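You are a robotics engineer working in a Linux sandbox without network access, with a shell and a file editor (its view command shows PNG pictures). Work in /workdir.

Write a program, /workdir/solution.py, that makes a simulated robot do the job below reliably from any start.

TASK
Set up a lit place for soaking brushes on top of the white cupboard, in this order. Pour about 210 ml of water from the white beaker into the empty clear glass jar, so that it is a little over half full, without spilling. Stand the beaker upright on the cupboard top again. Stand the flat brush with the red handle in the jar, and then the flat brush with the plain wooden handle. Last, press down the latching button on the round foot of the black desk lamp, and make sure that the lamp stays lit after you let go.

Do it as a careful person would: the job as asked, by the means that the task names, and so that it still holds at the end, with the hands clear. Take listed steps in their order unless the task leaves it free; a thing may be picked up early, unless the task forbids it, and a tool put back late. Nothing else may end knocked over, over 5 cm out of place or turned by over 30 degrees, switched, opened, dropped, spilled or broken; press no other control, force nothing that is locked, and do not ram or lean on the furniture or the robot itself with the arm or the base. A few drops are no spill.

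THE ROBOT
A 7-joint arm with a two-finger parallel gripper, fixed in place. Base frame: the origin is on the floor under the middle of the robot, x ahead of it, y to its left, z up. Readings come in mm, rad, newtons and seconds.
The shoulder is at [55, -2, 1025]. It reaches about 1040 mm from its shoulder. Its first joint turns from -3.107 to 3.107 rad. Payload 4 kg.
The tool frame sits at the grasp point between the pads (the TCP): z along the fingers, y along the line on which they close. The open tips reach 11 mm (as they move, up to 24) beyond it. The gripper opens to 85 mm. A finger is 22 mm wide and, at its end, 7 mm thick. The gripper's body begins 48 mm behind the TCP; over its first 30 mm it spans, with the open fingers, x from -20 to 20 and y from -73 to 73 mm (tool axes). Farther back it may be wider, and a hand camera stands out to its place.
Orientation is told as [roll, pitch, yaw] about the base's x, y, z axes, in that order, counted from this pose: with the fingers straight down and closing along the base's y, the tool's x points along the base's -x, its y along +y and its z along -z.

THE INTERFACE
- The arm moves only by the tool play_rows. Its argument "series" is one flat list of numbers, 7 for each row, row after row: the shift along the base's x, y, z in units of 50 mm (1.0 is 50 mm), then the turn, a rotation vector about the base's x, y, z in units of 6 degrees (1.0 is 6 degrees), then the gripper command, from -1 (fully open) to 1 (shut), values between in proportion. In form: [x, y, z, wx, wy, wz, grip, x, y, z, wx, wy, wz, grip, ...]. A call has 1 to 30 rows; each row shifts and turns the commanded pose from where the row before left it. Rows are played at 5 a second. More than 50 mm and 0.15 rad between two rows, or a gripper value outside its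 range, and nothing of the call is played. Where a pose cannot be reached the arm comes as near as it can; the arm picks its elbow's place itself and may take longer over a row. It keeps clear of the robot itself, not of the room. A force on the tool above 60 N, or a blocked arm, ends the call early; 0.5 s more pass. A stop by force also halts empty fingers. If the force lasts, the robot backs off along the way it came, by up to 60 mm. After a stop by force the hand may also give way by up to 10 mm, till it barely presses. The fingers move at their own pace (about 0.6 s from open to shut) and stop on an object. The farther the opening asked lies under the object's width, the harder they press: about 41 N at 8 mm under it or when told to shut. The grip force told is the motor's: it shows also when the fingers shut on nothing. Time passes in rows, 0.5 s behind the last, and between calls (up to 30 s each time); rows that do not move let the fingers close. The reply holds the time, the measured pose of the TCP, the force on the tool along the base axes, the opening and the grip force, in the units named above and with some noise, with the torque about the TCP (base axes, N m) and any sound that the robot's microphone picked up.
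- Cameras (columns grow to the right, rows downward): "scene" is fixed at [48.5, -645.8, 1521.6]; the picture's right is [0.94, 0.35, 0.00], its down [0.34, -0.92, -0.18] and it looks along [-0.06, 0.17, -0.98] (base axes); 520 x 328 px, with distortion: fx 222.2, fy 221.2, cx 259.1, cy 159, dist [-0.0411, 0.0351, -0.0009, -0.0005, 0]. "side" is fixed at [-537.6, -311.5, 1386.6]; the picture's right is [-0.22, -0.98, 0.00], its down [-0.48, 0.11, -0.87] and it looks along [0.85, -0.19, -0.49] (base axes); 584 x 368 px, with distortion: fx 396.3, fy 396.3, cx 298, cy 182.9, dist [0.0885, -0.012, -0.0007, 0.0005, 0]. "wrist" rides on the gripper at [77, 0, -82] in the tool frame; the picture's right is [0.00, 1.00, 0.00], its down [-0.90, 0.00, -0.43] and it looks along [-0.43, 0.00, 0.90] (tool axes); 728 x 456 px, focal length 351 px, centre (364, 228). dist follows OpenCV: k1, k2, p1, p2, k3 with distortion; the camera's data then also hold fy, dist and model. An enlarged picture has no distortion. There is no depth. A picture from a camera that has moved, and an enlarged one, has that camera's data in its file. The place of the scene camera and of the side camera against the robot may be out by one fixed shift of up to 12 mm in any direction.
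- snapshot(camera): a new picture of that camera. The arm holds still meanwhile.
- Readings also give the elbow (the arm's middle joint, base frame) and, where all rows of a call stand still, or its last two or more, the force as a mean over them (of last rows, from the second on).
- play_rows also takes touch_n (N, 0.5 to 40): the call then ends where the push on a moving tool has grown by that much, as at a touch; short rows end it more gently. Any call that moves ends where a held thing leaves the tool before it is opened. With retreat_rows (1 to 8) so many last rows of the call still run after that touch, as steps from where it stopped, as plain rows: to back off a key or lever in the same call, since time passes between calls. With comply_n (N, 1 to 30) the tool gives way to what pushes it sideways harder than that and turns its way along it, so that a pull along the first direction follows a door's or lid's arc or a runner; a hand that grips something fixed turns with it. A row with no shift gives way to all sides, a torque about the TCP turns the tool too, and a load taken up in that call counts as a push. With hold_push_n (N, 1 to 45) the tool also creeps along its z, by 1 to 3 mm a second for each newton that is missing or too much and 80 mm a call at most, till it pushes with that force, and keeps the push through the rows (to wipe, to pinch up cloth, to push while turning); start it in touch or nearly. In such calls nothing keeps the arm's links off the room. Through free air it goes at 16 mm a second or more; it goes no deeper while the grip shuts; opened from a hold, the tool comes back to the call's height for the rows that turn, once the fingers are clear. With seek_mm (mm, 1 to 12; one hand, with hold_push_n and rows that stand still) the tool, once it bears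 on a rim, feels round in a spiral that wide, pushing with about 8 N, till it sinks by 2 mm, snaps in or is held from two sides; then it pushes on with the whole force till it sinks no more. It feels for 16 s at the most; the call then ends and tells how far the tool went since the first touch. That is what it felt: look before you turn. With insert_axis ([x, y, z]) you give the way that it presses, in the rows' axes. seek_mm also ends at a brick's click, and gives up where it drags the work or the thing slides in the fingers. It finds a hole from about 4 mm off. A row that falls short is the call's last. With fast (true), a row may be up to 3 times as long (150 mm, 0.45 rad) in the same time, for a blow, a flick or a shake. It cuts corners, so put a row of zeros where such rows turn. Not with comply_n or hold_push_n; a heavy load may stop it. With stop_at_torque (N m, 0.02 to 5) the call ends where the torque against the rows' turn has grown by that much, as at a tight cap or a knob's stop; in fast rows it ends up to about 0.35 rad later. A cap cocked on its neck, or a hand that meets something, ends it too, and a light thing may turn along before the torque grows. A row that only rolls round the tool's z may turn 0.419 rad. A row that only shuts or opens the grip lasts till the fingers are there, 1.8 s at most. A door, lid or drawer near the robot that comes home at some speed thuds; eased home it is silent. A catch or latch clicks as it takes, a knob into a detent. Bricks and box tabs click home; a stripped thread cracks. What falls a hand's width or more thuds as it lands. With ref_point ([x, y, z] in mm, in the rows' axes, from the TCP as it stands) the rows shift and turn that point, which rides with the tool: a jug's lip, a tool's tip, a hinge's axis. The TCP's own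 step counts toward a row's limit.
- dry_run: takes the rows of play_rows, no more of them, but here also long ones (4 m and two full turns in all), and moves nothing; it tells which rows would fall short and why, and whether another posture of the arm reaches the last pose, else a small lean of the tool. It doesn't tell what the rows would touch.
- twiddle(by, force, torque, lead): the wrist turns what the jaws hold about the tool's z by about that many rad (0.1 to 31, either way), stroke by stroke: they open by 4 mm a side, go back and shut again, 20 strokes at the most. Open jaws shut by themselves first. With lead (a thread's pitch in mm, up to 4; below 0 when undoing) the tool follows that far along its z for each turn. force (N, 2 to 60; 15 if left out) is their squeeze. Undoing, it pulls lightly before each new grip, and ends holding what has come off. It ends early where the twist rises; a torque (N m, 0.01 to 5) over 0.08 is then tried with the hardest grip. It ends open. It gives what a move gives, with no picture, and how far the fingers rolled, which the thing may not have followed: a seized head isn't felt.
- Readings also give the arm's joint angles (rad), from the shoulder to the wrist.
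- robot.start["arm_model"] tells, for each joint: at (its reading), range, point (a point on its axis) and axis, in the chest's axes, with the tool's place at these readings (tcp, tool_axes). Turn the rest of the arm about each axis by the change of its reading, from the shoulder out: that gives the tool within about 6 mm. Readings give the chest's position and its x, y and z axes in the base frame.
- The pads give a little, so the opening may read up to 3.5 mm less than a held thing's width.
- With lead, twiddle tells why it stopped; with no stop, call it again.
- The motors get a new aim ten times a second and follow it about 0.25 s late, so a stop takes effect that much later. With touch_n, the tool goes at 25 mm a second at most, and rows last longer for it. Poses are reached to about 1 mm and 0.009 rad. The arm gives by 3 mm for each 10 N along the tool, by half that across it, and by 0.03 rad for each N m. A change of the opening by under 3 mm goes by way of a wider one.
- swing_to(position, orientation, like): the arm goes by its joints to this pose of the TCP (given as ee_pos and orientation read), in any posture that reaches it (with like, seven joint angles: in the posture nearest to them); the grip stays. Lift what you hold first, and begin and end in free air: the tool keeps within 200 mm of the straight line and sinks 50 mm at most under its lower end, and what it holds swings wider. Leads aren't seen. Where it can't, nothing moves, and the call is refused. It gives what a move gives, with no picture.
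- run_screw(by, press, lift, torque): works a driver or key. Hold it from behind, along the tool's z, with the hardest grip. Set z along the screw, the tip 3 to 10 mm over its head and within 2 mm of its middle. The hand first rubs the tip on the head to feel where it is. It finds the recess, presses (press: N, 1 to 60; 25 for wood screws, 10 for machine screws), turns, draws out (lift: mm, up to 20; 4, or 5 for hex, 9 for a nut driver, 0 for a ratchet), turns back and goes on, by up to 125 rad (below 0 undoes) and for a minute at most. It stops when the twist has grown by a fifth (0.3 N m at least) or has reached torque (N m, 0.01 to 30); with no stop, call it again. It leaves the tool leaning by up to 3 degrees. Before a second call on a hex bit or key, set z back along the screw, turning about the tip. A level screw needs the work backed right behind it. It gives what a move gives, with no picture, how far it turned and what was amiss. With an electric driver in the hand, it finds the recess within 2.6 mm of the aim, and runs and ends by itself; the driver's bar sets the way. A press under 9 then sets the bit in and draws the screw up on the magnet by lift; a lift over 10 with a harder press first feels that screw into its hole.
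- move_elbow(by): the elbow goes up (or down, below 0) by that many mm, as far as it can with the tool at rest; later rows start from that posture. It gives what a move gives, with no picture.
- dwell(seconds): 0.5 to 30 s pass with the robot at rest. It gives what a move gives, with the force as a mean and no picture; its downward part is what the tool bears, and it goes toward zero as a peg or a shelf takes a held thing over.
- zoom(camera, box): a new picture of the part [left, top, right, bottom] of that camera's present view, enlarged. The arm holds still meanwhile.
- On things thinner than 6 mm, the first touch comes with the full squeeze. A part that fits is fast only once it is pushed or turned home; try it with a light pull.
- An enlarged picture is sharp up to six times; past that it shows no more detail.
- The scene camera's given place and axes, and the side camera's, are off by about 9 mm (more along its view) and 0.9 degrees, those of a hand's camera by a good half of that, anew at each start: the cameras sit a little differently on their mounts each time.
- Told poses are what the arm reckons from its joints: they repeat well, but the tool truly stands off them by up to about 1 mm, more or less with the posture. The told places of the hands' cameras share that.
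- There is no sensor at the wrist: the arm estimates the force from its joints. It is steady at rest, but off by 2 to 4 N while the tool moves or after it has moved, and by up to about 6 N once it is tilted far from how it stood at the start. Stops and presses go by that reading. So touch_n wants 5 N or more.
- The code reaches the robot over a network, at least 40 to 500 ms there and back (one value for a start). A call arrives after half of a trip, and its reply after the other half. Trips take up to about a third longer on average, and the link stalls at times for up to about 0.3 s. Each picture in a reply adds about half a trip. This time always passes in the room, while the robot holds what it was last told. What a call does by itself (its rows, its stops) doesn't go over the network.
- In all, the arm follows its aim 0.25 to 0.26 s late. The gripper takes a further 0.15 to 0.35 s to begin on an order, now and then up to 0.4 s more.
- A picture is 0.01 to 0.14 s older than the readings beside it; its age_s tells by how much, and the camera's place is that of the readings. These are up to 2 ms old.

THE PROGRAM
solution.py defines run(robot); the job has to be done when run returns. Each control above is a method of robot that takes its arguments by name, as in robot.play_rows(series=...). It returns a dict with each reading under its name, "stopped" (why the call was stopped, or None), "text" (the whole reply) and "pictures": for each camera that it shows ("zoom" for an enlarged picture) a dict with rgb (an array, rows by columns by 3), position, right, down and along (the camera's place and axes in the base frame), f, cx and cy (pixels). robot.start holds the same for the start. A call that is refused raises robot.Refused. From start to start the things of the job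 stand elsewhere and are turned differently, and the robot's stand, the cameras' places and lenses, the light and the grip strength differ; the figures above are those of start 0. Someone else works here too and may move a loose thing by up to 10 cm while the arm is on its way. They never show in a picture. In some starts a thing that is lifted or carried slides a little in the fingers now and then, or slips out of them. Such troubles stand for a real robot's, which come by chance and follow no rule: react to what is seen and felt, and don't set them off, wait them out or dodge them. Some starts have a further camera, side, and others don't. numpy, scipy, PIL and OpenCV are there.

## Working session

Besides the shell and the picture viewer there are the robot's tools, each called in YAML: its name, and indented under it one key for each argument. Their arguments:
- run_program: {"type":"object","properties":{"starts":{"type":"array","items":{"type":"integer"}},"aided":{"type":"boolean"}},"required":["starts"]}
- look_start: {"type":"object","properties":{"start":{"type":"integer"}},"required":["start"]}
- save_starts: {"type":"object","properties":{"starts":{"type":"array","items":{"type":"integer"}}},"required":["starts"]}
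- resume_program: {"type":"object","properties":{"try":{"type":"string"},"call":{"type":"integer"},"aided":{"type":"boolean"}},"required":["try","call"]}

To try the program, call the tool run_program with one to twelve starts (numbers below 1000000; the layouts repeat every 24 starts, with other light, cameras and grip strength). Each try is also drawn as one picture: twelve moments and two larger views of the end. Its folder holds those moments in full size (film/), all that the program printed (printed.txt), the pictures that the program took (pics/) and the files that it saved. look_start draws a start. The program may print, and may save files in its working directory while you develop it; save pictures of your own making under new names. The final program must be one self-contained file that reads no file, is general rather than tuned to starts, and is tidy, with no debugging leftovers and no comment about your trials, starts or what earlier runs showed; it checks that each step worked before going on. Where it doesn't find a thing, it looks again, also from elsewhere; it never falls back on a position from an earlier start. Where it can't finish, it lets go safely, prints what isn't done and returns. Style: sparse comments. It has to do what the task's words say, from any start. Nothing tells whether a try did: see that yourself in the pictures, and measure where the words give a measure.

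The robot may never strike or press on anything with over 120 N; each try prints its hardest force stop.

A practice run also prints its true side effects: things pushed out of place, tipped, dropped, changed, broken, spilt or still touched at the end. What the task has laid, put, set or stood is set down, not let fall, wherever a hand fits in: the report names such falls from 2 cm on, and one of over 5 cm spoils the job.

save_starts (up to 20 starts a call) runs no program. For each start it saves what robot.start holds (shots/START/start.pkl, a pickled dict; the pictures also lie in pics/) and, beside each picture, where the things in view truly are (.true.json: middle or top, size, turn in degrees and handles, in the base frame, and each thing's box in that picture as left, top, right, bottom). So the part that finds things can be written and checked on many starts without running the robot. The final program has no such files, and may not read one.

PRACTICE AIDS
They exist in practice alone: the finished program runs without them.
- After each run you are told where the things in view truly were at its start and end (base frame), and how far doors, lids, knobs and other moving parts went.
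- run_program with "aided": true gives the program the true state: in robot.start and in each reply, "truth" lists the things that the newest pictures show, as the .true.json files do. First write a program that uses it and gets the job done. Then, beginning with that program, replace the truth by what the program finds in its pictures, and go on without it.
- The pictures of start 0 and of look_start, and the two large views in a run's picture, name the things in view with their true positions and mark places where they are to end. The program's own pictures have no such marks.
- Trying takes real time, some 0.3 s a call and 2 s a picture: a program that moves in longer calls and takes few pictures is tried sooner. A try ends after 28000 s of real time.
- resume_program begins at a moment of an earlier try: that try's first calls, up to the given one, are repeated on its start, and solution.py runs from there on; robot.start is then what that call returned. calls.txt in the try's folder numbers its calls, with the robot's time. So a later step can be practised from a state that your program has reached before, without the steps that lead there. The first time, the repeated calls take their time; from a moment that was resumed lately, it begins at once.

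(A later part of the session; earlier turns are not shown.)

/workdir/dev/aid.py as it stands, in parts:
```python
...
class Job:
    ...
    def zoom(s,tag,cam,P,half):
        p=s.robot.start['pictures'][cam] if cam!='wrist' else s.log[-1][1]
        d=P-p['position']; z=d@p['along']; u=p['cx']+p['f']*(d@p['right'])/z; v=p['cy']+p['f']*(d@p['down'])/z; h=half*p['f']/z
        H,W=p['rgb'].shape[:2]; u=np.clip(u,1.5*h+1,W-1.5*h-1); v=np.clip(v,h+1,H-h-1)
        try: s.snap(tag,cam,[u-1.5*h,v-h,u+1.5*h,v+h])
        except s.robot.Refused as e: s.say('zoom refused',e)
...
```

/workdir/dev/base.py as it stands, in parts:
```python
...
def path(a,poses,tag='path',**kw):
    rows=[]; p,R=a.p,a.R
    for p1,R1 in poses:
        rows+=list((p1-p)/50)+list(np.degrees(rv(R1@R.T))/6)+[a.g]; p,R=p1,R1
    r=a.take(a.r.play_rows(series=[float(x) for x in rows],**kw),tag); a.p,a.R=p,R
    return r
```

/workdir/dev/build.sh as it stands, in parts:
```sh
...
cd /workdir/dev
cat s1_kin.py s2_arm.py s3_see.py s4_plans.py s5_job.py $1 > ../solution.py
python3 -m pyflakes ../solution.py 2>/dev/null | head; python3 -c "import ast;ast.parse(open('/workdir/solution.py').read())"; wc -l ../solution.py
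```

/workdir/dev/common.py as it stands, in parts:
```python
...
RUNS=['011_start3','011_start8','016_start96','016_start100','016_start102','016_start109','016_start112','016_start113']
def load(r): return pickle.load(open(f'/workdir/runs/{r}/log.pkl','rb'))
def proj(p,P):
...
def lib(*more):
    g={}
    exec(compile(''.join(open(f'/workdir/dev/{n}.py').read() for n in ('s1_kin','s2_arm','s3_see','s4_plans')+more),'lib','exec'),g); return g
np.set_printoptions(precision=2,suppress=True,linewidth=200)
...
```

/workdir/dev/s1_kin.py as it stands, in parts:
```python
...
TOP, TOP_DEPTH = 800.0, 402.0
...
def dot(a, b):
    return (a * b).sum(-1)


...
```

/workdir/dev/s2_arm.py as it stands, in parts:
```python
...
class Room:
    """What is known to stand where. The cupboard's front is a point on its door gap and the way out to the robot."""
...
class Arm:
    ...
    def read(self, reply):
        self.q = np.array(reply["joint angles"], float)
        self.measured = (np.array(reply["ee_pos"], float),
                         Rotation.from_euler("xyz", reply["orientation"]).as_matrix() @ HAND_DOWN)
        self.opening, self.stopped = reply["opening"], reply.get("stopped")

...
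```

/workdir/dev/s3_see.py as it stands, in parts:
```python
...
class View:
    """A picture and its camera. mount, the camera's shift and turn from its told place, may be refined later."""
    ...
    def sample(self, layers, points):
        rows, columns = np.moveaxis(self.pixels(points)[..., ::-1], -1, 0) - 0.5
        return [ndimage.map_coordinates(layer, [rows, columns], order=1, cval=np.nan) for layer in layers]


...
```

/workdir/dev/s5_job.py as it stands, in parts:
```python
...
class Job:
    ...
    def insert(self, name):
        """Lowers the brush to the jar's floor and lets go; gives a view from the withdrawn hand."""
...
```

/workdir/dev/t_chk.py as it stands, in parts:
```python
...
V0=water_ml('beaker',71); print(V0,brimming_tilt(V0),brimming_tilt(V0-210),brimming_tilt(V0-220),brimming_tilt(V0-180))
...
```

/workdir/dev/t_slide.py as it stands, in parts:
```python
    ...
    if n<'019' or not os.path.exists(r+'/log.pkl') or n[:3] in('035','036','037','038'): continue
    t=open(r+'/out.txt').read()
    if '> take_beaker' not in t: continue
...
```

View /workdir/pics/a.png

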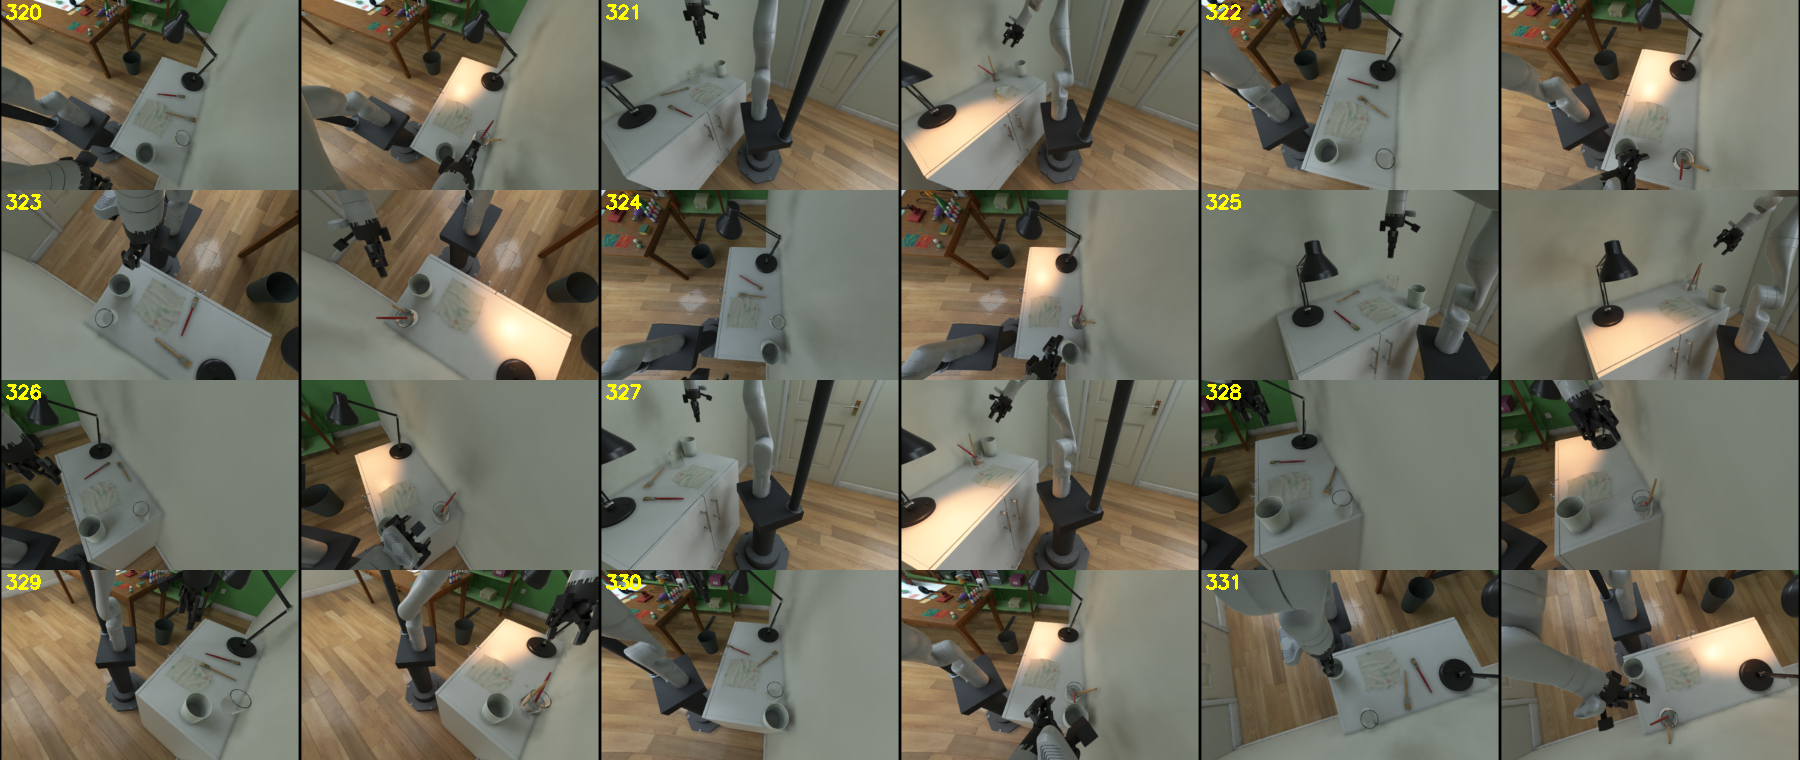

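View /workdir/runs/055_start321/film.png

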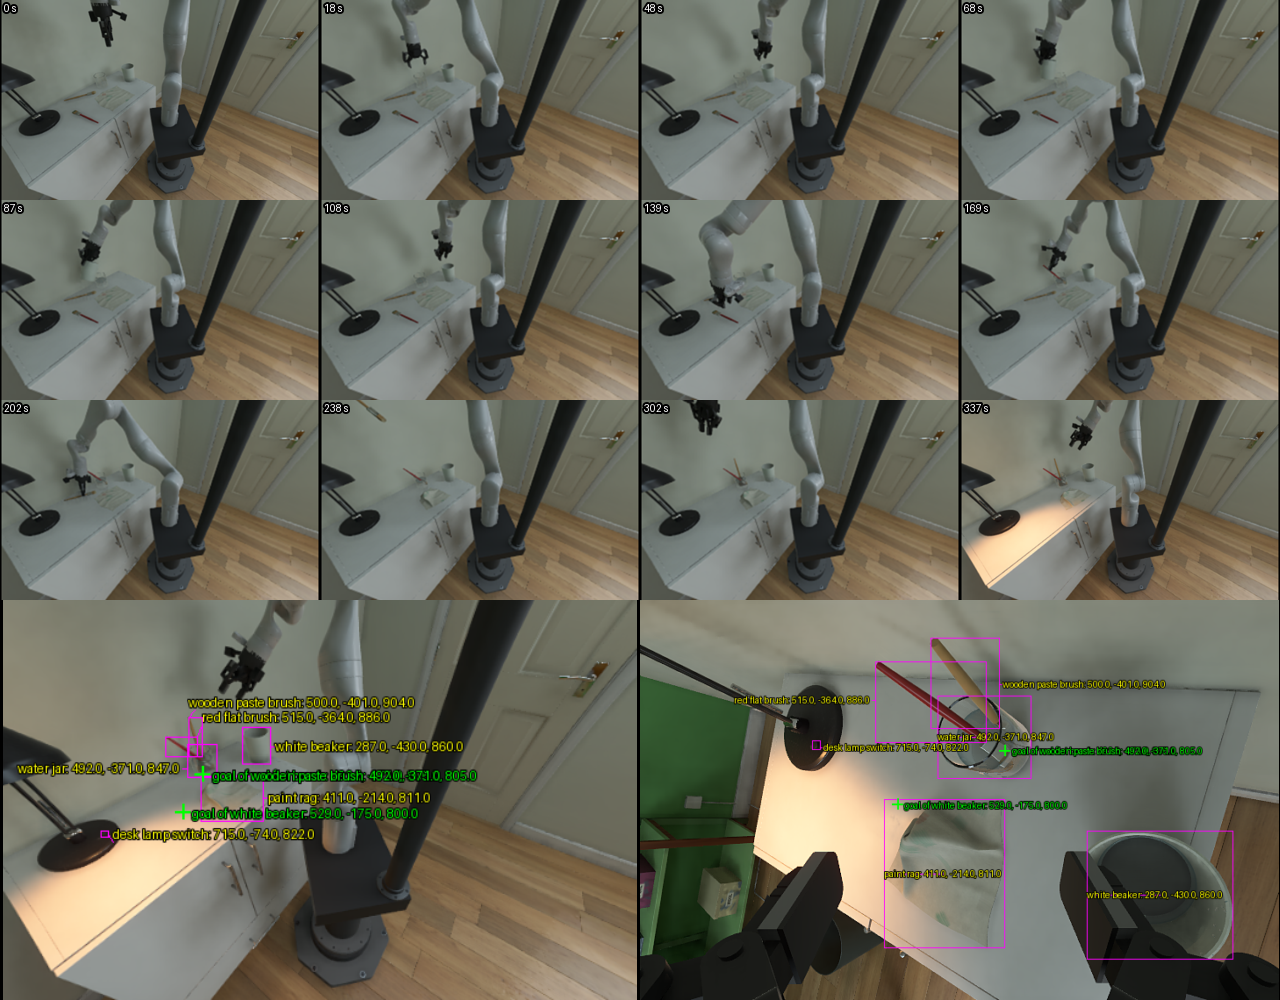

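```bash
cd /workdir; python3 - <<'EOF'
import cv2, numpy as np
ims=[]
for n in (107,112,126,130,149,151):
    im=cv2.imread(f'runs/055_start321/pics/{n:03d}_wrist.png'); im=cv2.resize(im,(600,376)); cv2.putText(im,str(n),(5,22),0,0.8,(0,255,255),2); ims.append(im)
cv2.imwrite('pics/a.png',np.vstack([np.hstack(ims[:3]),np.hstack(ims[3:])]))
EOF
sed -n 86,125p runs/055_start321/calls.txt | tr '\n' ';'
```

```text
86 193.3 s play_rows;87 193.6 s snapshot;88 196.2 s play_rows;89 199.1 s play_rows;90 200.0 s play_rows;91 201.6 s play_rows;92 203.2 s play_rows;93 205.4 s play_rows;94 207.5 s play_rows;95 209.4 s play_rows;96 210.8 s play_rows;97 213.8 s play_rows;98 215.5 s swing_to;99 215.8 s snapshot;100 217.5 s play_rows;101 220.4 s swing_to;102 222.4 s play_rows;103 222.7 s snapshot;104 225.3 s play_rows;105 228.0 s play_rows;106 229.0 s play_rows;107 230.4 s play_rows;108 232.0 s play_rows;109 234.8 s play_rows;110 237.8 s swing_to;111 240.9 s swing_to;112 244.0 s swing_to;113 246.2 s swing_to;114 248.3 s swing_to;115 251.3 s swing_to;116 253.3 s swing_to;117 253.6 s snapshot;118 259.6 s swing_to;119 259.9 s snapshot;120 261.9 s play_rows;121 267.4 s play_rows;122 270.5 s play_rows;123 271.5 s play_rows;124 272.8 s play_rows;125 275.6 s play_rows;
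```

View /workdir/pics/a.png

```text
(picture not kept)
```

```bash
cd /workdir; cat dev/s3_see.py
```

```text
# ---------------------------------------------------------------- seeing

def ramp(values, low, high):
    return np.clip((values - low) / (high - low), 0, 1)


def seen_mean(values, weights=1.0, least=0.0):
    """The mean along the last axis, where hidden values (nan) count as nought only if over 1 - least are hidden."""
    weights = np.broadcast_to(weights, values.shape)
    seen = np.where(np.isnan(values), 0, weights).sum(-1)
    return np.nansum(values * weights, -1) / np.maximum(seen, least * weights.sum(-1) + 1e-9)


def finger_outlines(opening):
    half, tip = opening / 2, finger_reach(opening)
    pad = [(half, tip - 1), (half + 10, tip - 1), (half + 17, tip - 40), (half, tip - 40)]
    link = [(half, tip - 42), (half + 18, tip - 42), (0.5 * half + 48, -54), (0.3 * half + 55, -70), (8, -70)]
    return [np.array([(x, side * y, z) for x in (-depth, depth) for y, z in outline])
            for outline, depth in ((pad, 11), (link, 18)) for side in (-1, 1)]


class View:
    """A picture and its camera. mount, the camera's shift and turn from its told place, may be refined later."""

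    def __init__(self, picture, mount=np.zeros(6), tool=None, opening=None):
        self.picture, self.mount, self.f = picture, mount, picture["f"]
        self.told = np.array(picture["position"]), np.stack([picture[k] for k in ("right", "down", "along")], 1)
        rgb = cv2.GaussianBlur(picture["rgb"].astype(np.float32), (0, 0), 0.6) + 4
        light, hues = np.log(rgb.mean(2)), np.log(rgb[..., :2] / rgb[..., 1:])
        pale = (light > np.median(light)) & (np.abs(hues).max(2) < 0.2)
        if pale.mean() > 0.01:
            hues -= np.median(hues[pale], 0)
        self.light = light - np.percentile(light, 85)
        self.red, self.yellow = hues[..., 0], hues[..., 1]
        self.grey = 1 - ramp(np.abs(hues).sum(2), 0.22, 0.4)
        self.colours = {"red": ramp(self.red - self.yellow, 0.15, 0.8),
                        "wood": (ramp(self.yellow, 0.07, 0.36) * ramp(self.red, -0.05, 0.1)
                                 * ramp(self.red - self.yellow, 0.5, 0.25))}
        if opening is not None:
            self.hide(finger_outlines(opening), tool)

    def hide(self, solids, pose):
        """Blanks what lies behind convex solids, given by their corners in the axes of a pose."""
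        hidden = np.zeros(self.light.shape, np.uint8)
        for corners in solids:
            cv2.fillConvexPoly(hidden, cv2.convexHull(self.pixels(pose[0] + corners @ pose[1].T).astype(np.int32)), 1)
        for layer in (self.light, self.red, self.grey, *self.colours.values()):
            layer[cv2.dilate(hidden, np.ones((7, 7))) > 0] = np.nan

    def pose(self, mount=None):
        mount = self.mount if mount is None else mount
        return self.told[0] + self.told[1] @ mount[:3], self.told[1] @ turn(mount[3:])

    def pixel_size(self, point):
        return norm(point - self.told[0]) / self.f

    def pixels(self, points):
        position, axes = self.pose()
        local = (points - position) @ axes
        x, y = (local[..., k] / np.maximum(local[..., 2], 1.0) for k in (0, 1))
        if "dist" in self.picture:
            (k1, k2, p1, p2, k3), r = self.picture["dist"], x * x + y * y
            gain = np.where(r < 2.2, 1 + k1 * r + k2 * r ** 2 + k3 * r ** 3, 9)
            x, y = x * gain + 2 * p1 * x * y + p2 * (r + 2 * x * x), y * gain + p1 * (r + 2 * y * y) + 2 * p2 * x * y
        return np.stack([self.picture["cx"] + self.f * x, self.picture["cy"] + self.picture.get("fy", self.f) * y], -1)

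    def on_plane(self, pixels, point, normal=UP, mount=None):
        position, axes = self.pose(mount)
        rays = np.c_[(pixels - [self.picture["cx"], self.picture["cy"]]) / self.f, np.ones(len(pixels))] @ axes.T
        return position + rays * ((point - position) @ normal / (rays @ normal))[:, None]

    def aim(self):
        return self.on_plane(np.array([[self.picture["cx"], self.picture["cy"]]]), UP * TOP)[0]

    def sample(self, layers, points):
        rows, columns = np.moveaxis(self.pixels(points)[..., ::-1], -1, 0) - 0.5
        return [ndimage.map_coordinates(layer, [rows, columns], order=1, cval=np.nan) for layer in layers]


def find_front(views, shoulder):
    """The gap between the top and the doors: a thin dark line in white, with the floor on its outer side."""
    points = []
    for view in views:
        light = np.nan_to_num(view.light, nan=-3)
        around = ndimage.grey_closing(light, 5)
        line = (around - light > 0.07) & (around > -0.55) & (ndimage.minimum_filter(np.nan_to_num(view.grey), 3) > 0.5)
        pixels = np.argwhere(line)[:, ::-1] + 0.5
        found = view.on_plane(pixels, UP * TOP)
        points.append(found[(norm(found - view.told[0]) < 900) & ((found - view.told[0]) @ view.told[1][:, 2] > 0)])
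    points, lines = np.vstack(points), []
    for out in heading(np.arange(0, 360, 0.5)):
        votes = ndimage.uniform_filter1d(np.histogram((shoulder - points) @ out, np.arange(100, 600, 2))[0] * 1.0, 2)
        lines.append((votes.max(), 100 + 2 * votes.argmax(), out))
    best = (240.0, None)
    for _, offset, out in sorted(lines, key=lambda line: -line[0])[:60]:
        middle = at_height(shoulder, TOP) - out * offset
        for width in (4, 2.5, 2):
            near = points[np.abs((points - middle) @ out) < width]
            if len(near) < 30:
                break
            middle = near.mean(0)
            way = np.linalg.svd(near - middle, full_matrices=False)[2][0]
            out = np.cross(UP, way) * np.sign(np.cross(UP, way) @ out)
        else:
            covered, ends = np.histogram((near - middle) @ way, np.arange(-900, 900, 5))
            along = ends[:-1][ndimage.binary_opening(covered > 0, np.ones(12))]
            spots = middle + way * along[:, None, None] + out * np.array([-25, -60, -200, 40, 70, 130, 200])[:, None]
            white = np.concatenate([grey * ramp(light, -0.9, -0.6) for grey, light in
                                    (view.sample((view.grey, view.light), spots) for view in views)])
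            inner = seen_mean(white[:, :3].ravel())
            outer = max(seen_mean(1 - white[:, k:].ravel(), least=0.1) for k in (3, 5))
            mark = 5 * len(along) * ramp(inner, 0.4, 0.8) * ramp(outer, 0.3, 0.7)
            if mark > best[0]:
                best = mark, (middle, out)
    return best[1]


class Ring(NamedTuple):
    """A round feature: a dark "band", or a "step" from dark inside to white outside."""
    kind: str
    radius: float
    height: float
    spread: float
    contrast: float
    least_share: float = 0.5
    darkest: float = -9.0

    def widened(self, pixel_size):
        return self._replace(spread=max(self.spread, pixel_size * (2.0 if self.kind == "band" else 1.0)))

    def strength(self, at):
        """at(r) gives the lightness and the greyness r mm outside the feature."""
        (inner, _), (outer, grey) = at(-self.spread), at(self.spread)
        if self.kind == "band":
            return (np.minimum(inner, outer) - at(0)[0]) / self.contrast
        return (outer - inner) * grey * (at(-4 * self.spread)[0] > self.darkest) / self.contrast

    def strength_along(self, view, centre, ways, radius):
        return self.strength(lambda by: view.sample((view.light, view.grey), centre + ways * (radius + by)))


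RINGS = {"jar": Ring("band", 37.4, JAR_HEIGHT, 2.6, 0.45, least_share=0.38),
         "foot": Ring("step", FOOT_RADIUS - 1, 12, 5.0, 0.9),
         "beaker": Ring("step", BEAKER_IN, BEAKER_HEIGHT, 1.1, 0.12, least_share=0.62, darkest=-1.35)}


def search_ring(view, ring, middle, axes, spans):
    """The best place and radius for a ring within a level rectangle, and the share of the ring that shows there."""
    middle = at_height(middle, TOP + ring.height)
    height = max(view.told[0][2] - middle[2], 105)
    ring, sizes = ring.widened(1.15 * height / view.f), 2 if view.mount.any() else np.clip(900 // height, 2, 5)
    radii = ring.radius * (1 + np.arange(-sizes, sizes + 1) / 40)
    cell = ring.spread / (1.25 if ring.spread < 2 else 2.5)
    pad = int(radii[-1] / cell) + 2
    a, b = (np.arange(-int(span / cell) - pad, int(span / cell) + pad + 1) * cell for span in spans)
    layers = view.sample((view.light, view.grey), middle + a[:, None, None] * axes[0] + b[None, :, None] * axes[1])
    total, count = np.zeros((2, len(radii), len(a) - 2 * pad, len(b) - 2 * pad), np.float32)
    for way in heading(np.arange(0, 360, 7.5))[:, :2] / cell:
        strength = ring.strength(
            lambda by: [np.roll(layer, -np.round(way * by).astype(int), (0, 1)) for layer in layers])
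        seen, strength = np.isfinite(strength), np.nan_to_num(np.clip(strength, -0.3, 1))
        for k, (i, j) in enumerate(np.round(pad + way * radii[:, None]).astype(int)):
            window = np.s_[i:i + total.shape[1], j:j + total.shape[2]]
            total[k] += strength[window]
            count[k] += seen[window]
    share = total / np.maximum(count, 32)
    k, i, j = np.unravel_index(share.argmax(), share.shape)
    return middle + a[i + pad] * axes[0] + b[j + pad] * axes[1], radii[k], share.max()


def ring_edges(view, ring, centre, ways, reach):
    """The pixels at which the ring's edge shows within reach of where it is expected, one for each way out at most."""
    ring, radii = ring.widened(0.9 * view.pixel_size(centre)), ring.radius + np.linspace(-reach, reach, 41)
    strength = np.nan_to_num(ring.strength_along(view, centre, ways[:, None], radii[:, None]))
    peak, where = strength.max(1, keepdims=True), strength.argmax(1)[:, None]
    weight = np.maximum(strength - 0.6 * peak, 0) * (np.abs(radii - radii[where]) < 1.5 * ring.spread)
    good = (peak[:, 0] > 0.5) & (np.abs(where[:, 0] - 20) < 19)
    return view.pixels(centre + ways[good] * (weight[good] @ radii / weight[good].sum(1))[:, None])


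def circle_through(points):
    flat = points[:, :2] - points[0, :2]
    x, y, c = np.linalg.lstsq(np.c_[2 * flat, np.ones(len(flat))], (flat ** 2).sum(1), rcond=None)[0]
    return points[0] + [x, y, 0], np.sqrt(c + x * x + y * y)


def trace_ring(view, ring, centre, radius):
    """The edge pixels of a level ring that has been found roughly, or None."""
    size, ways, rough = view.pixel_size(centre), heading(np.arange(0, 360, 4)), radius
    for reach in (2.2, 1.6):
        pixels = ring_edges(view, ring._replace(radius=radius), centre, ways, max(reach * size, reach, ring.spread))
        for width in (2.5, 1.5, 0.9):
            if len(pixels) < 36:
                return None
            points = view.on_plane(pixels, centre)
            centre, radius = circle_through(points)
            pixels = pixels[np.abs(norm(points - centre) - radius) < width * max(size, 0.6, ring.spread / 4)]
    return pixels if len(pixels) >= 36 and abs(radius / rough - 1) < 0.05 else None


def ring_shows(view, ring, place):
    """Whether the ring is where it is expected, judged by as little of it as is in view."""
    centre, radii = at_height(place, TOP + ring.height), ring.radius + np.linspace(-2, 2, 9)[:, None]
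    ways = heading(np.arange(0, 360, 3))[:, None]
    strength = ring.widened(view.pixel_size(centre)).strength_along(view, centre, ways, radii)
    strength = strength[np.isfinite(strength).all(1)]
    return len(strength) >= 4 and (strength.max(1) > 0.5).mean() > 0.8


def ring_place(view, ring, pixels, mount=None):
    centre, radius = circle_through(view.on_plane(pixels, UP * (TOP + ring.height), mount=mount))
    return at_height(centre, TOP), radius - ring.radius


def fit_mount(series):
    """The camera's offset with which the sightings (view, ring, pixels) of each series agree best."""
    def errors(x):
        found = [x[:3] / [4, 4, 7], x[3:6] / 0.007, x[6:] / 0.3]
        for sightings, oversize in zip(series, x[6:]):
            places, radii = (np.array(v) for v in zip(*(ring_place(*sighting, x[:6]) for sighting in sightings)))
            doubt = np.array([view.pixel_size(places[0]) * (90 / len(pixels)) ** 2 for view, _, pixels in sightings])
            weight = 1 / np.hypot(0.5, 0.4 * doubt)
            found += [((places - weight ** 2 @ places / (weight ** 2).sum()) * weight[:, None])[:, :2].ravel(),
                      (radii - oversize) / np.hypot(0.1, 0.2 * doubt)]
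        return np.concatenate(found)

    return least_squares(errors, np.zeros(6 + len(series)), loss="soft_l1", f_scale=2.0, x_scale="jac").x[:6]


def beaker_radius(height):
    return BEAKER_IN - BEAKER_TAPER * (BEAKER_HEIGHT - height)


def water_ml(name, height):
    if name == "jar":
        return np.pi * JAR_IN ** 2 * (height - JAR_FLOOR) / 1000
    return np.pi * beaker_radius((height + BEAKER_FLOOR) / 2) ** 2 * (height - BEAKER_FLOOR) / 1000


def water_level(view, name, place):
    """The height of the water's bluish edge on the inner wall, as seen through the mouth, or None."""
    rim = RINGS[name].height
    heights = np.arange(8, rim - 2, 0.25)
    radii = (beaker_radius(heights) if name == "beaker" else np.full(len(heights), JAR_IN)) - 0.4
    wall = place + UP * heights[:, None, None] + heading(np.arange(0, 360, 4)) * radii[:, None, None]
    camera = view.pose()[0]
    mouth = wall + (camera - wall) * ((TOP + rim - wall[..., 2]) / (camera[2] - wall[..., 2]))[..., None]
    red = np.where(norm(level(mouth - place)) < radii[-1] - 2, view.sample([view.red], wall)[0], np.nan)
    step = red[16:] - red[:-16]
    rise = seen_mean(np.clip(step, -0.02, 0.06), least=0.2) + 0.1 * seen_mean(np.clip(step, -0.15, 0.15), least=0.2)
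    best = rise.argmax()
    near = slice(max(best - 16, 0), best + 17)
    weight = np.maximum(rise[near] - 0.6 * rise[best], 0)
    return weight @ heights[8:-8][near] / weight.sum() if rise[best] > 0.018 else None


def climb(score, x, steps):
    """The best point near x and its mark, by ever finer grids; score takes a batch of points."""
    tries = np.stack(grid(*[(-1, -0.5, 0, 0.5, 1) if len(x) < 4 else (-1, 0, 1)] * len(x)), 1) * steps
    for k in range(7):
        marks = score(x + tries * 0.6 ** k)
        x = x + tries[marks.argmax()] * 0.6 ** k
    return x, marks.max()


def summit(score, x, steps, starts, rough=None):
    """Climbs from the most promising of many points, which are marked in small batches to spare memory."""
    marks = np.concatenate([(rough or score)(part) for part in np.array_split(x, len(x) // 400 + 1)])
    return max((climb(score, x[k], steps) for k in np.argsort(-marks)[:starts]), key=lambda fit: fit[1])


def beaker_in_hand(view, tool, held):
    """The pose in the tool's axes at which the two sharp edges of the held beaker's rim show best, or None."""
    rim, axes = carried(tool, held)
    pinch, ways = rim - axes @ [46, 0, 8], heading(np.arange(-140, 141, 4))
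    radii = np.add.outer([BEAKER_IN + 0.2, BEAKER_OUT + 0.4], [-1.5, -0.5, 0.5, 1.5])

    def posed(x):
        R = turn_about(axes[:, 0], x[..., 3])
        return pinch + x[..., :3] @ axes.T + R @ (rim - pinch), R @ axes

    def score(x, every=1):
        centres, R = posed(x)
        spokes = (ways[::every] @ R.swapaxes(1, 2))[:, None, :, None]
        light = view.sample([view.light], centres[:, None, None, None] + spokes * radii[:, None, :, None])[0]
        sharpness = ramp(np.abs(light @ [1, -3, 3, -1]), 0, 0.24)
        return seen_mean(sharpness, least=0.5).mean(1) - 0.03 * np.log1p(((x / [1, 2.5, 2.5, 3]) ** 2).sum(1))

    x = np.stack(grid((-1, 0, 1), np.arange(-6, 7), np.arange(-12, 4), np.arange(-18, 19, 1.5)), 1)
    x, mark = summit(score, x, [0.5, 0.5, 0.5, 0.8], 8, lambda x: score(x, 2))
    return relative(tool, posed(x)) if mark > 0.55 else None


def brush_contrasts(view, name, tips, axes, lowest=68):
    """For a batch of brushes, how the colour drops across the handle's sides, end and neck, and the bristles' root."""
    z = np.r_[BRUSH_LENGTH, 60, 29, np.linspace(lowest, 194, 14)]
    radius = np.interp(z, (60, 125, BRUSH_LENGTH), (4.9, 5.9, 3.3))[:, None]
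    middle, axes = tips[:, None] + axes[:, None] * z[:, None], axes[:, None]
    ray = unit(middle - view.pose()[0])
    side = unit(np.cross(axes, ray))
    ahead, near, edge = np.cross(ray, side), np.cross(axes, side) * radius, side * radius

    def drop(colour, points, ways):
        gaps = ways[:, :, None] * np.array([0.8, 1.8, 3.2])[:, None]
        inside, outside = view.sample([view.colours[colour]], points[:, :, None] + np.stack([-gaps, gaps]))[0]
        return (inside - outside).reshape(len(tips), -1)

    def across(colour, k, sense, rise, half):
        points = (middle + rise * near)[:, k, None] + side[:, k, None] * [[-half], [half]]
        return drop(colour, points, sense * ahead[:, k, None])

    sides = np.hstack([drop(name, (middle + sense * edge)[:, 3:], sense * side[:, 3:]) for sense in (-1, 1)])
    return (sides, across(name, 0, 1, np.sign(dot(axes, ray))[..., None], 0.8), across(name, 1, -1, 1.05, 1.0),
            across("wood", 2, 1, 1.05, 5.0))


def weighed(parts, weights, hidden=0.25):
    return sum(weight * np.nan_to_num(part, nan=hidden).mean(1) for part, weight in zip(parts, weights))


def lying_brush(middle, way):
    return middle + way * BRUSH_LENGTH / 2 + UP * BRUSH_THICKNESS / 2, frame(-way, UP)


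def brush_middle(brush):
    return brush[0] + brush[1][:, 2] * BRUSH_LENGTH / 2


def lying_contrasts(view, name, x):
    tips, R = lying_brush(np.c_[x[:, :2], np.full(len(x), TOP)], heading(x[:, 2]))
    return brush_contrasts(view, name, tips, R[..., 2])


def fit_lying(view, name, middle, way, shifts):
    """The best pose of a lying brush along a line, its mark, and how well its sides, end, neck and root show."""
    def score(x):
        return weighed(lying_contrasts(view, name, x), (0.46, 0.18, 0.18, 0.18))

    x = np.c_[(middle + way * shifts[:, None])[:, :2], np.full(len(shifts), np.degrees(np.arctan2(way[1], way[0])))]
    x, mark = summit(score, x, [2.0, 2.0, 1.5], 1)
    shown = [seen_mean(part[0], least=0.4) for part in lying_contrasts(view, name, x[None])]
    return lying_brush(at_height(x, TOP), heading(x[2])), mark, shown


def search_brush(view, name, middle, axes, spans):
    """The best pose for a lying brush within a level rectangle, its mark, and whether the way it points is plain."""
    a, b = (np.arange(-span, span, 1.5) for span in spans)
    spots = at_height(middle, TOP + BRUSH_THICKNESS / 2) + a[:, None, None] * axes[0] + b[None, :, None] * axes[1]
    coloured = view.sample([view.colours[name]], spots)[0] > 0.45
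    parts, count = ndimage.label(coloured & ~ndimage.maximum_filter(ndimage.minimum_filter(coloured, 14), 20))
    best = None, 0.0, False
    for k in np.argsort(-np.bincount(parts.ravel(), minlength=count + 1)[1:])[:8]:
        points = spots[parts == k + 1]
        centre = points.mean(0)
        way = np.linalg.svd(points - centre, full_matrices=False)[2][0]
        if len(points) < 50 or np.ptp((points - centre) @ way) < 30:
            continue
        fits = [fit_lying(view, name, centre, sense * way, np.arange(-40, 100, 2.0)) for sense in (-1, 1)]
        (_, other, _), (pose, mark, (sides, end, neck, root)) = sorted(fits, key=lambda fit: fit[1])
        if mark > max(best[1], 0.33) and sides > 0.35:
            best = pose, mark, min(neck, max(root, end)) > 0.35 and mark > other + 0.04
    return best


def brush_in_hand(view, tool, name, held):
    """The held brush's pose in the tool's axes; it may have slid along the pads and turned between them."""
    tip, axes = carried(tool, held)
    pinch = tip + axes[:, 2] * (axes[:, 2] @ (tool[0] + tool[1][:, 2] * 17 - tip))
    shade = view.pixels(tool[0] + tool[1] @ [-11, 0, 14])[1]
    below = view.pose()[1][:, 1] * np.arange(6, 49, 6)[:, None]

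    def posed(x):
        R = turn_about(tool[1][:, 1], x[:, 1]) @ axes
        return pinch + R[..., 2] * (x[:, :1] - norm(pinch - tip)) + x[:, 2:] @ tool[1].T[1:], R

    def score(x):
        tips, R = posed(x)
        sides, end, neck, root = brush_contrasts(view, name, tips, R[..., 2])
        # The shade between the pads would pass for the handle's neck.
        lit = view.pixels(tips + R[..., 2] * 60)[:, 1:] > shade
        beyond = view.sample([view.colours[name]], tips[:, None] + below)[0]
        return (weighed((sides, end, neck * lit, root * lit, beyond), (0.35, 0.25, 0.25, 0.15, -0.15), 0)
                - 0.02 * np.log1p(((x / [3, 3, 1, 3]) ** 2).sum(1)))

    x = np.stack(grid(np.arange(-30, 31, 2.0), np.arange(-40, 41, 1.0), [0], np.arange(-25, 6, 3)), 1)
    x, mark = summit(score, x, [1.5, 1.0, 1.0, 2.0], 16)
    return relative(tool, [v[0] for v in posed(x[None])]), mark


def search_standing(views, name, jar):
    """The ends of the brush that stands in the jar, and its mark."""
    def line(x):
        tips = jar + np.c_[x[:, :2], np.full(len(x), JAR_FLOOR)]
        return tips, unit(jar + np.c_[x[:, 2:], np.full(len(x), JAR_HEIGHT)] - tips)

    def score(x):
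        outside = np.maximum(np.maximum(norm(x[:, :2]), norm(x[:, 2:])) - (JAR_IN - 2), 0)
        marks = [weighed(brush_contrasts(view, name, *line(x), 115)[:2], (0.75, 0.25), 0.15) for view in views]
        return np.mean(marks, 0) - 0.03 * outside

    def thin_parts(view):
        colour = np.nan_to_num(view.colours[name])
        thin = colour - ndimage.grey_opening(colour, int(24 / view.pixel_size(jar + UP * 150)))
        return ndimage.gaussian_filter(thin, 5)

    def rough(x):
        tips, axes = line(x)
        points = tips[:, None] + axes[:, None] * np.r_[np.linspace(115, 192, 8), 215, 230][:, None]
        return sum(np.nan_to_num(view.sample([layer], points)[0]) @ np.r_[np.ones(8), -1, -1]
                   for view, layer in zip(views, layers))

    layers = [thin_parts(view) for view in views]
    disc = np.stack(grid(*[np.arange(-32, 33, 4.0)] * 2), 1)
    disc = disc[norm(disc) < JAR_IN - 2]
    x = np.hstack([disc[index] for index in grid(np.flatnonzero((disc % 8 == 0).all(1)), np.arange(len(disc)))])
    x, mark = summit(score, x, [4, 4, 2.5, 2.5], 12, rough)
    tips, axes = line(x[None])
    return (tips[0], tips[0] + axes[0] * BRUSH_LENGTH), mark


def search_button(view, foot):
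    """The top of the button, as the roundest small outline on the lamp's foot, and how far it outdoes the next best."""
    steps = np.arange(-84, 84.1, 0.4)
    offsets = np.stack(np.meshgrid(steps, steps, [BUTTON_HEIGHT], indexing="ij"), -1)[:, :, 0]
    flat = view.sample([view.light], foot + offsets)[0]
    slope = np.dot(np.stack(np.gradient(ndimage.gaussian_filter(flat, 1.0)), -1), [1, 1j])
    grain, slope = 2.5 * np.nanmedian(np.abs(slope)) + 1e-3, np.nan_to_num(slope)
    reach = np.dot(offsets[180:241, 180:241, :2], [1, 1j])
    ring = np.exp(-((np.abs(reach) - BUTTON_RADIUS) / 0.7) ** 2 - 2j * np.angle(reach))
    roundness = fftconvolve(slope ** 2 / (np.abs(slope) ** 2 + grain ** 2), ring, "same").real / np.abs(ring).sum()
    roundness[np.abs(norm(level(offsets)) - 52) > 22] = 0
    best = offsets[np.unravel_index(roundness.argmax(), roundness.shape)]
    return foot + best, roundness.max() - roundness[norm(offsets - best) > 2.5 * BUTTON_RADIUS].max()


def brightening(before, after):
    """By how much the lamp's warm light has grown between two views from the same place."""
    return np.log(after.picture["rgb"][..., 0].mean() / before.picture["rgb"][..., 0].mean())
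```

```bash
cd /workdir; cp solution.py dev/final_bak5.py; cat > solution.py <<'EOF'
import numpy as np
def run(robot):
    def show(tag, r):
        s = robot.snapshot(camera="scene")
        t = [x for x in s["truth"] if "rag" in x["name"] or "wooden" in x["name"]]
        print(tag, round(r["clock"],1), r["ee_pos"], "op", r["opening"], r["contact_force"], r.get("stopped"), [(x["name"][:6], x["centre"], x.get("foot_top_z")) for x in t])
    show("start", robot.start)
    for k in range(6):
        show("up", robot.play_rows(series=[0,0,0.16,0,0,0,1]*(2 if k < 2 else 4)))
        robot.zoom(camera="scene", box=[130, 100, 270, 200])
EOF
sed -n 100,110p runs/055_start321/calls.txt
```

```text
100 217.5 s play_rows
101 220.4 s swing_to
102 222.4 s play_rows
103 222.7 s snapshot
104 225.3 s play_rows
105 228.0 s play_rows
106 229.0 s play_rows
107 230.4 s play_rows
108 232.0 s play_rows
109 234.8 s play_rows
110 237.8 s swing_to
```

resume_program:
  try: "055_start321"
  call: 107
  aided: true

```text
start 321: the program ran to its end; ended at 245 s after 19 calls; force stops 0; side effects: paste brush is still touched; picture: runs/056_start321/film.png
truly, at the start (base frame, mm): white beaker middle [290.0, -427.0, 860.0], turned 91.0 degrees; water jar middle [492.0, -371.0, 847.0], turned -137.0 degrees; supply cupboard top top [529.0, -175.0, 800.0], turned -135.0 degrees; red flat brush middle [545.0, -61.0, 805.0], turned -35.0 degrees; water jar top [492.0, -371.0, 805.0], turned -137.0 degrees; wooden paste brush middle [621.0, -262.0, 805.0], turned -162.0 degrees; desk lamp switch middle [715.0, -74.0, 822.0], slid to -0.0 (shut 0.0, open 2.0); paint rag middle [396.0, -218.0, 801.0], its own corners [[249.0, -220.0, 801.0], [387.0, -358.0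, 801.0], [527.0, -221.0, 802.0], [391.0, -83.0, 802.0]], 100% lying open
truly, at the end (base frame, mm): white beaker middle [287.0, -430.0, 860.0], turned 94.0 degrees; water jar middle [492.0, -371.0, 847.0], turned -137.0 degrees; supply cupboard top top [529.0, -175.0, 800.0], turned -135.0 degrees; red flat brush middle [515.0, -364.0, 886.0], turned -164.0 degrees; water jar top [492.0, -371.0, 805.0], turned -137.0 degrees; wooden paste brush middle [536.0, -195.0, 965.0], turned -160.0 degrees; desk lamp switch middle [715.0, -74.0, 822.0], slid to -0.0 (shut 0.0, open 2.0); desk lamp middle [697.0, 10.0, 1028.0], turned -135.0 degrees; paint rag middle [404.0, -216.0, 806.0], its own corners [[264.0, -221.0, 801.0], [412.0, -349.0, 801.0], [478.0, -182.0, 801.0], [414.0, -91.0, 802.0]], 85% lying open
truly, parts that move: desk lamp switch slides from 0 (shut) to 2 (open) mm: -0 at the start, -0 to -0 on the way, -0 at the end; right supply cupboard door turns from 0 (shut) to 108 (open) degrees: 0 at the start, 0 to 0 on the way, 0 at the end; left supply cupboard door turns from 0 (shut) to 108 (open) degrees: 0 at the start, 0 to 0 on the way, 0 at the end
start 230.4 [579.3, -181.1, 827.5] op 9.6 [0.6, -0.5, -0.8] None [('wooden', [537.0, -195.0, 806.0], [800.0, 812.0]), ('paint ', [398.0, -216.0, 802.0], None)]
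up 232.0 [578.9, -181.2, 842.9] op 9.6 [0.7, -0.9, -1.5] None [('wooden', [537.0, -195.0, 821.0], [816.0, 827.0]), ('paint ', [397.0, -216.0, 804.0], None)]
up 234.1 [578.3, -181.1, 859.0] op 9.6 [-0.4, -1.4, -0.7] None [('wooden', [537.0, -195.0, 837.0], [832.0, 843.0]), ('paint ', [399.0, -217.0, 808.0], None)]
up 236.5 [578.4, -180.9, 891.1] op 9.6 [1.7, 0.4, -1.8] None [('wooden', [536.0, -195.0, 869.0], [864.0, 875.0]), ('paint ', [404.0, -216.0, 806.0], None)]
up 239.0 [579.3, -181.2, 924.0] op 9.6 [1.9, -0.6, -2.0] None [('wooden', [537.0, -196.0, 902.0], [896.0, 907.0]), ('paint ', [404.0, -216.0, 806.0], None)]
up 241.4 [578.9, -181.1, 955.3] op 9.6 [0.5, -1.3, -2.7] None [('wooden', [537.0, -196.0, 933.0], [928.0, 939.0]), ('paint ', [404.0, -216.0, 806.0], None)]
up 243.9 [578.6, -180.9, 987.4] op 9.6 [0.9, -0.9, 0.0] None [('wooden', [536.0, -195.0, 966.0], [960.0, 971.0]), ('paint ', [404.0, -216.0, 806.0], None)]
```

```bash
cd /workdir; cp dev/final_bak5.py solution.py; ls runs/056_start321/pics | tr '\n' ' '; python3 - <<'EOF'
import cv2, numpy as np, glob
fs=sorted(glob.glob('runs/056_start321/pics/*zoom*.png'))[:3]
ims=[cv2.resize(cv2.imread(f),(600,430)) for f in fs]
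cv2.imwrite('pics/a.png',np.hstack(ims))
EOF
```

```text
137_scene.json 137_scene.png 139_scene.json 139_scene.png 140_zoom.json 140_zoom.png 142_scene.json 142_scene.png 143_zoom.json 143_zoom.png 145_scene.json 145_scene.png 146_zoom.json 146_zoom.png 148_scene.json 148_scene.png 149_zoom.json 149_zoom.png 151_scene.json 151_scene.png 152_zoom.json 152_zoom.png 154_scene.json 154_scene.png 155_zoom.json 155_zoom.png 
```

View /workdir/pics/a.png

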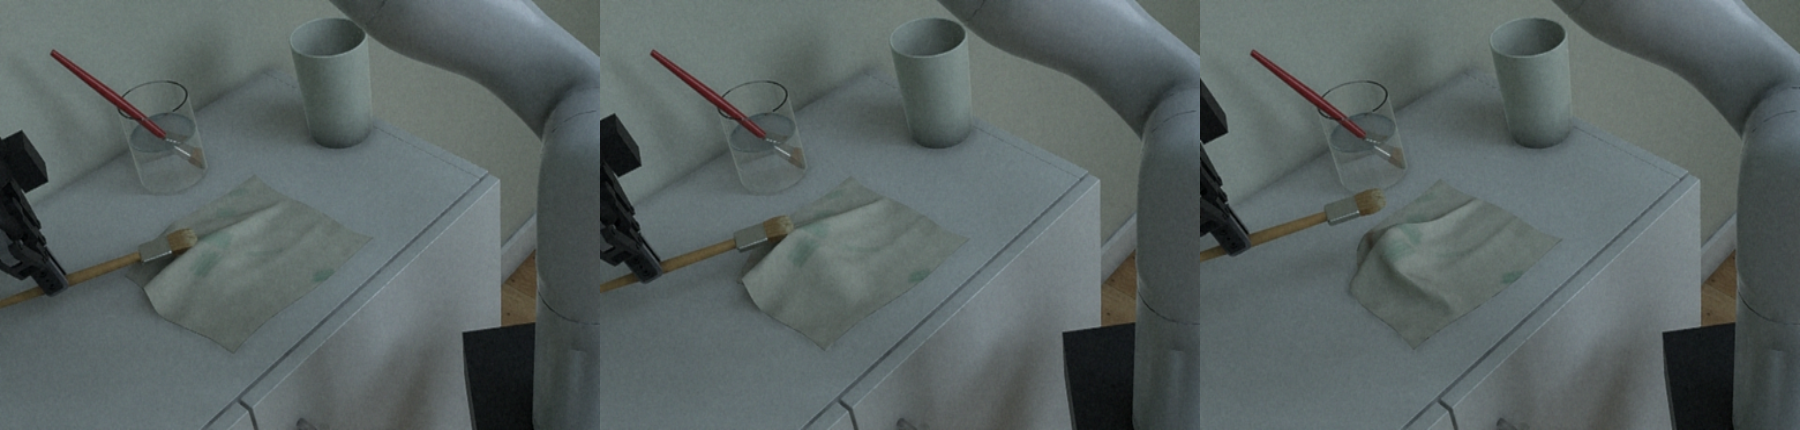

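```bash
cd /workdir/dev; cat common.py | head -40; cat > t_rag.py <<'EOF'
import sys, glob, pickle, re
sys.path.insert(0,'/workdir/dev')
src=''.join(open(f'/workdir/dev/{f}').read() for f in ('s1_kin.py','s2_arm.py','s3_see.py','s4_plans.py'))
exec(src)
rows=[]
for r in sorted(glob.glob('/workdir/runs/050_*'))+sorted(glob.glob('/workdir/runs/039_*')):
    log=pickle.load(open(r+'/log.pkl','rb'))
    mount=log[-1][6]
    views=[View(e[1],mount,e[3],e[4]) for e in log if e[0].endswith('sweep')][:3]
    l=[x for x in open(r+'/out.txt') if 'find_front (V0' in x][-1]
    nums=[float(v) for v in re.findall(r'-?\d+\.?\d*',l.split('->')[1])]
    room=Room(np.array(nums[:3]),np.array(nums[3:6]),[])
    mid=room.front+room.along*dot(np.array([55,0,0])-room.front,room.along)
    a,b=np.arange(-250,850,5.),np.arange(10,TOP_DEPTH-10,5.)
    pts=mid+a[None,:,None]*room.along-b[:,None,None]*room.out
    ims=[]
    for v in views:
        y,=v.sample([v.yellow],pts); y=y-np.nanmedian(y)
        ims.append(y)
    m=np.nanmin(ims,0)
    im=np.nan_to_num(np.clip(128+m*800,0,255)).astype(np.uint8); im=cv2.resize(im,None,fx=2,fy=2,interpolation=cv2.INTER_NEAREST); cv2.putText(im,r[-3:],(3,15),0,0.5,255,1)
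    rows.append(im)
cv2.imwrite('/workdir/pics/a.png',np.vstack([np.hstack(rows[i:i+4]) for i in range(0,len(rows),4)]))
EOF
python3 t_rag.py 2>&1 | tail -5; grep -n "TOP_DEPTH" s1_kin.py
```

```text
import pickle, sys, numpy as np, cv2
sys.path.insert(0,'/workdir')
from PIL import Image
from mont import mont
RUNS=['011_start3','011_start8','016_start96','016_start100','016_start102','016_start109','016_start112','016_start113']
def load(r): return pickle.load(open(f'/workdir/runs/{r}/log.pkl','rb'))
def proj(p,P):
    d=np.asarray(P,float)-p['position']; z=d@p['along']
    return np.stack([p['cx']+p['f']*(d@p['right'])/z,p['cy']+p['f']*(d@p['down'])/z],-1)
def crop(p,P,half,size=400):
    d=np.asarray(P,float)-p['position']; z=d@p['along']; u,v=proj(p,P); h=half*p['f']/z; k=size/2/h
    M=np.array([[k,0,size/2-k*u],[0,k,size/2-k*v]])
    return cv2.warpAffine(p['rgb'],M,(size,size),flags=cv2.INTER_CUBIC),M
def save(ims,cols,name='a'): Image.fromarray(mont(ims,cols)).save(f'/workdir/pics/{name}.png')
def lib(*more):
    g={}
    exec(compile(''.join(open(f'/workdir/dev/{n}.py').read() for n in ('s1_kin','s2_arm','s3_see','s4_plans')+more),'lib','exec'),g); return g
np.set_printoptions(precision=2,suppress=True,linewidth=200)
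def cupboard(T):
    c=T['supply cupboard top_top']; a=np.radians(c['yaw']-180.); U=np.array([np.cos(a),np.sin(a),0]); return np.array(c['top'],float),U,np.cross([0,0,1.],U)
/workdir/dev/t_rag.py:20: RuntimeWarning: All-NaN axis encountered
  m=np.nanmin(ims,0)
19:TOP, TOP_DEPTH = 800.0, 402.0
```

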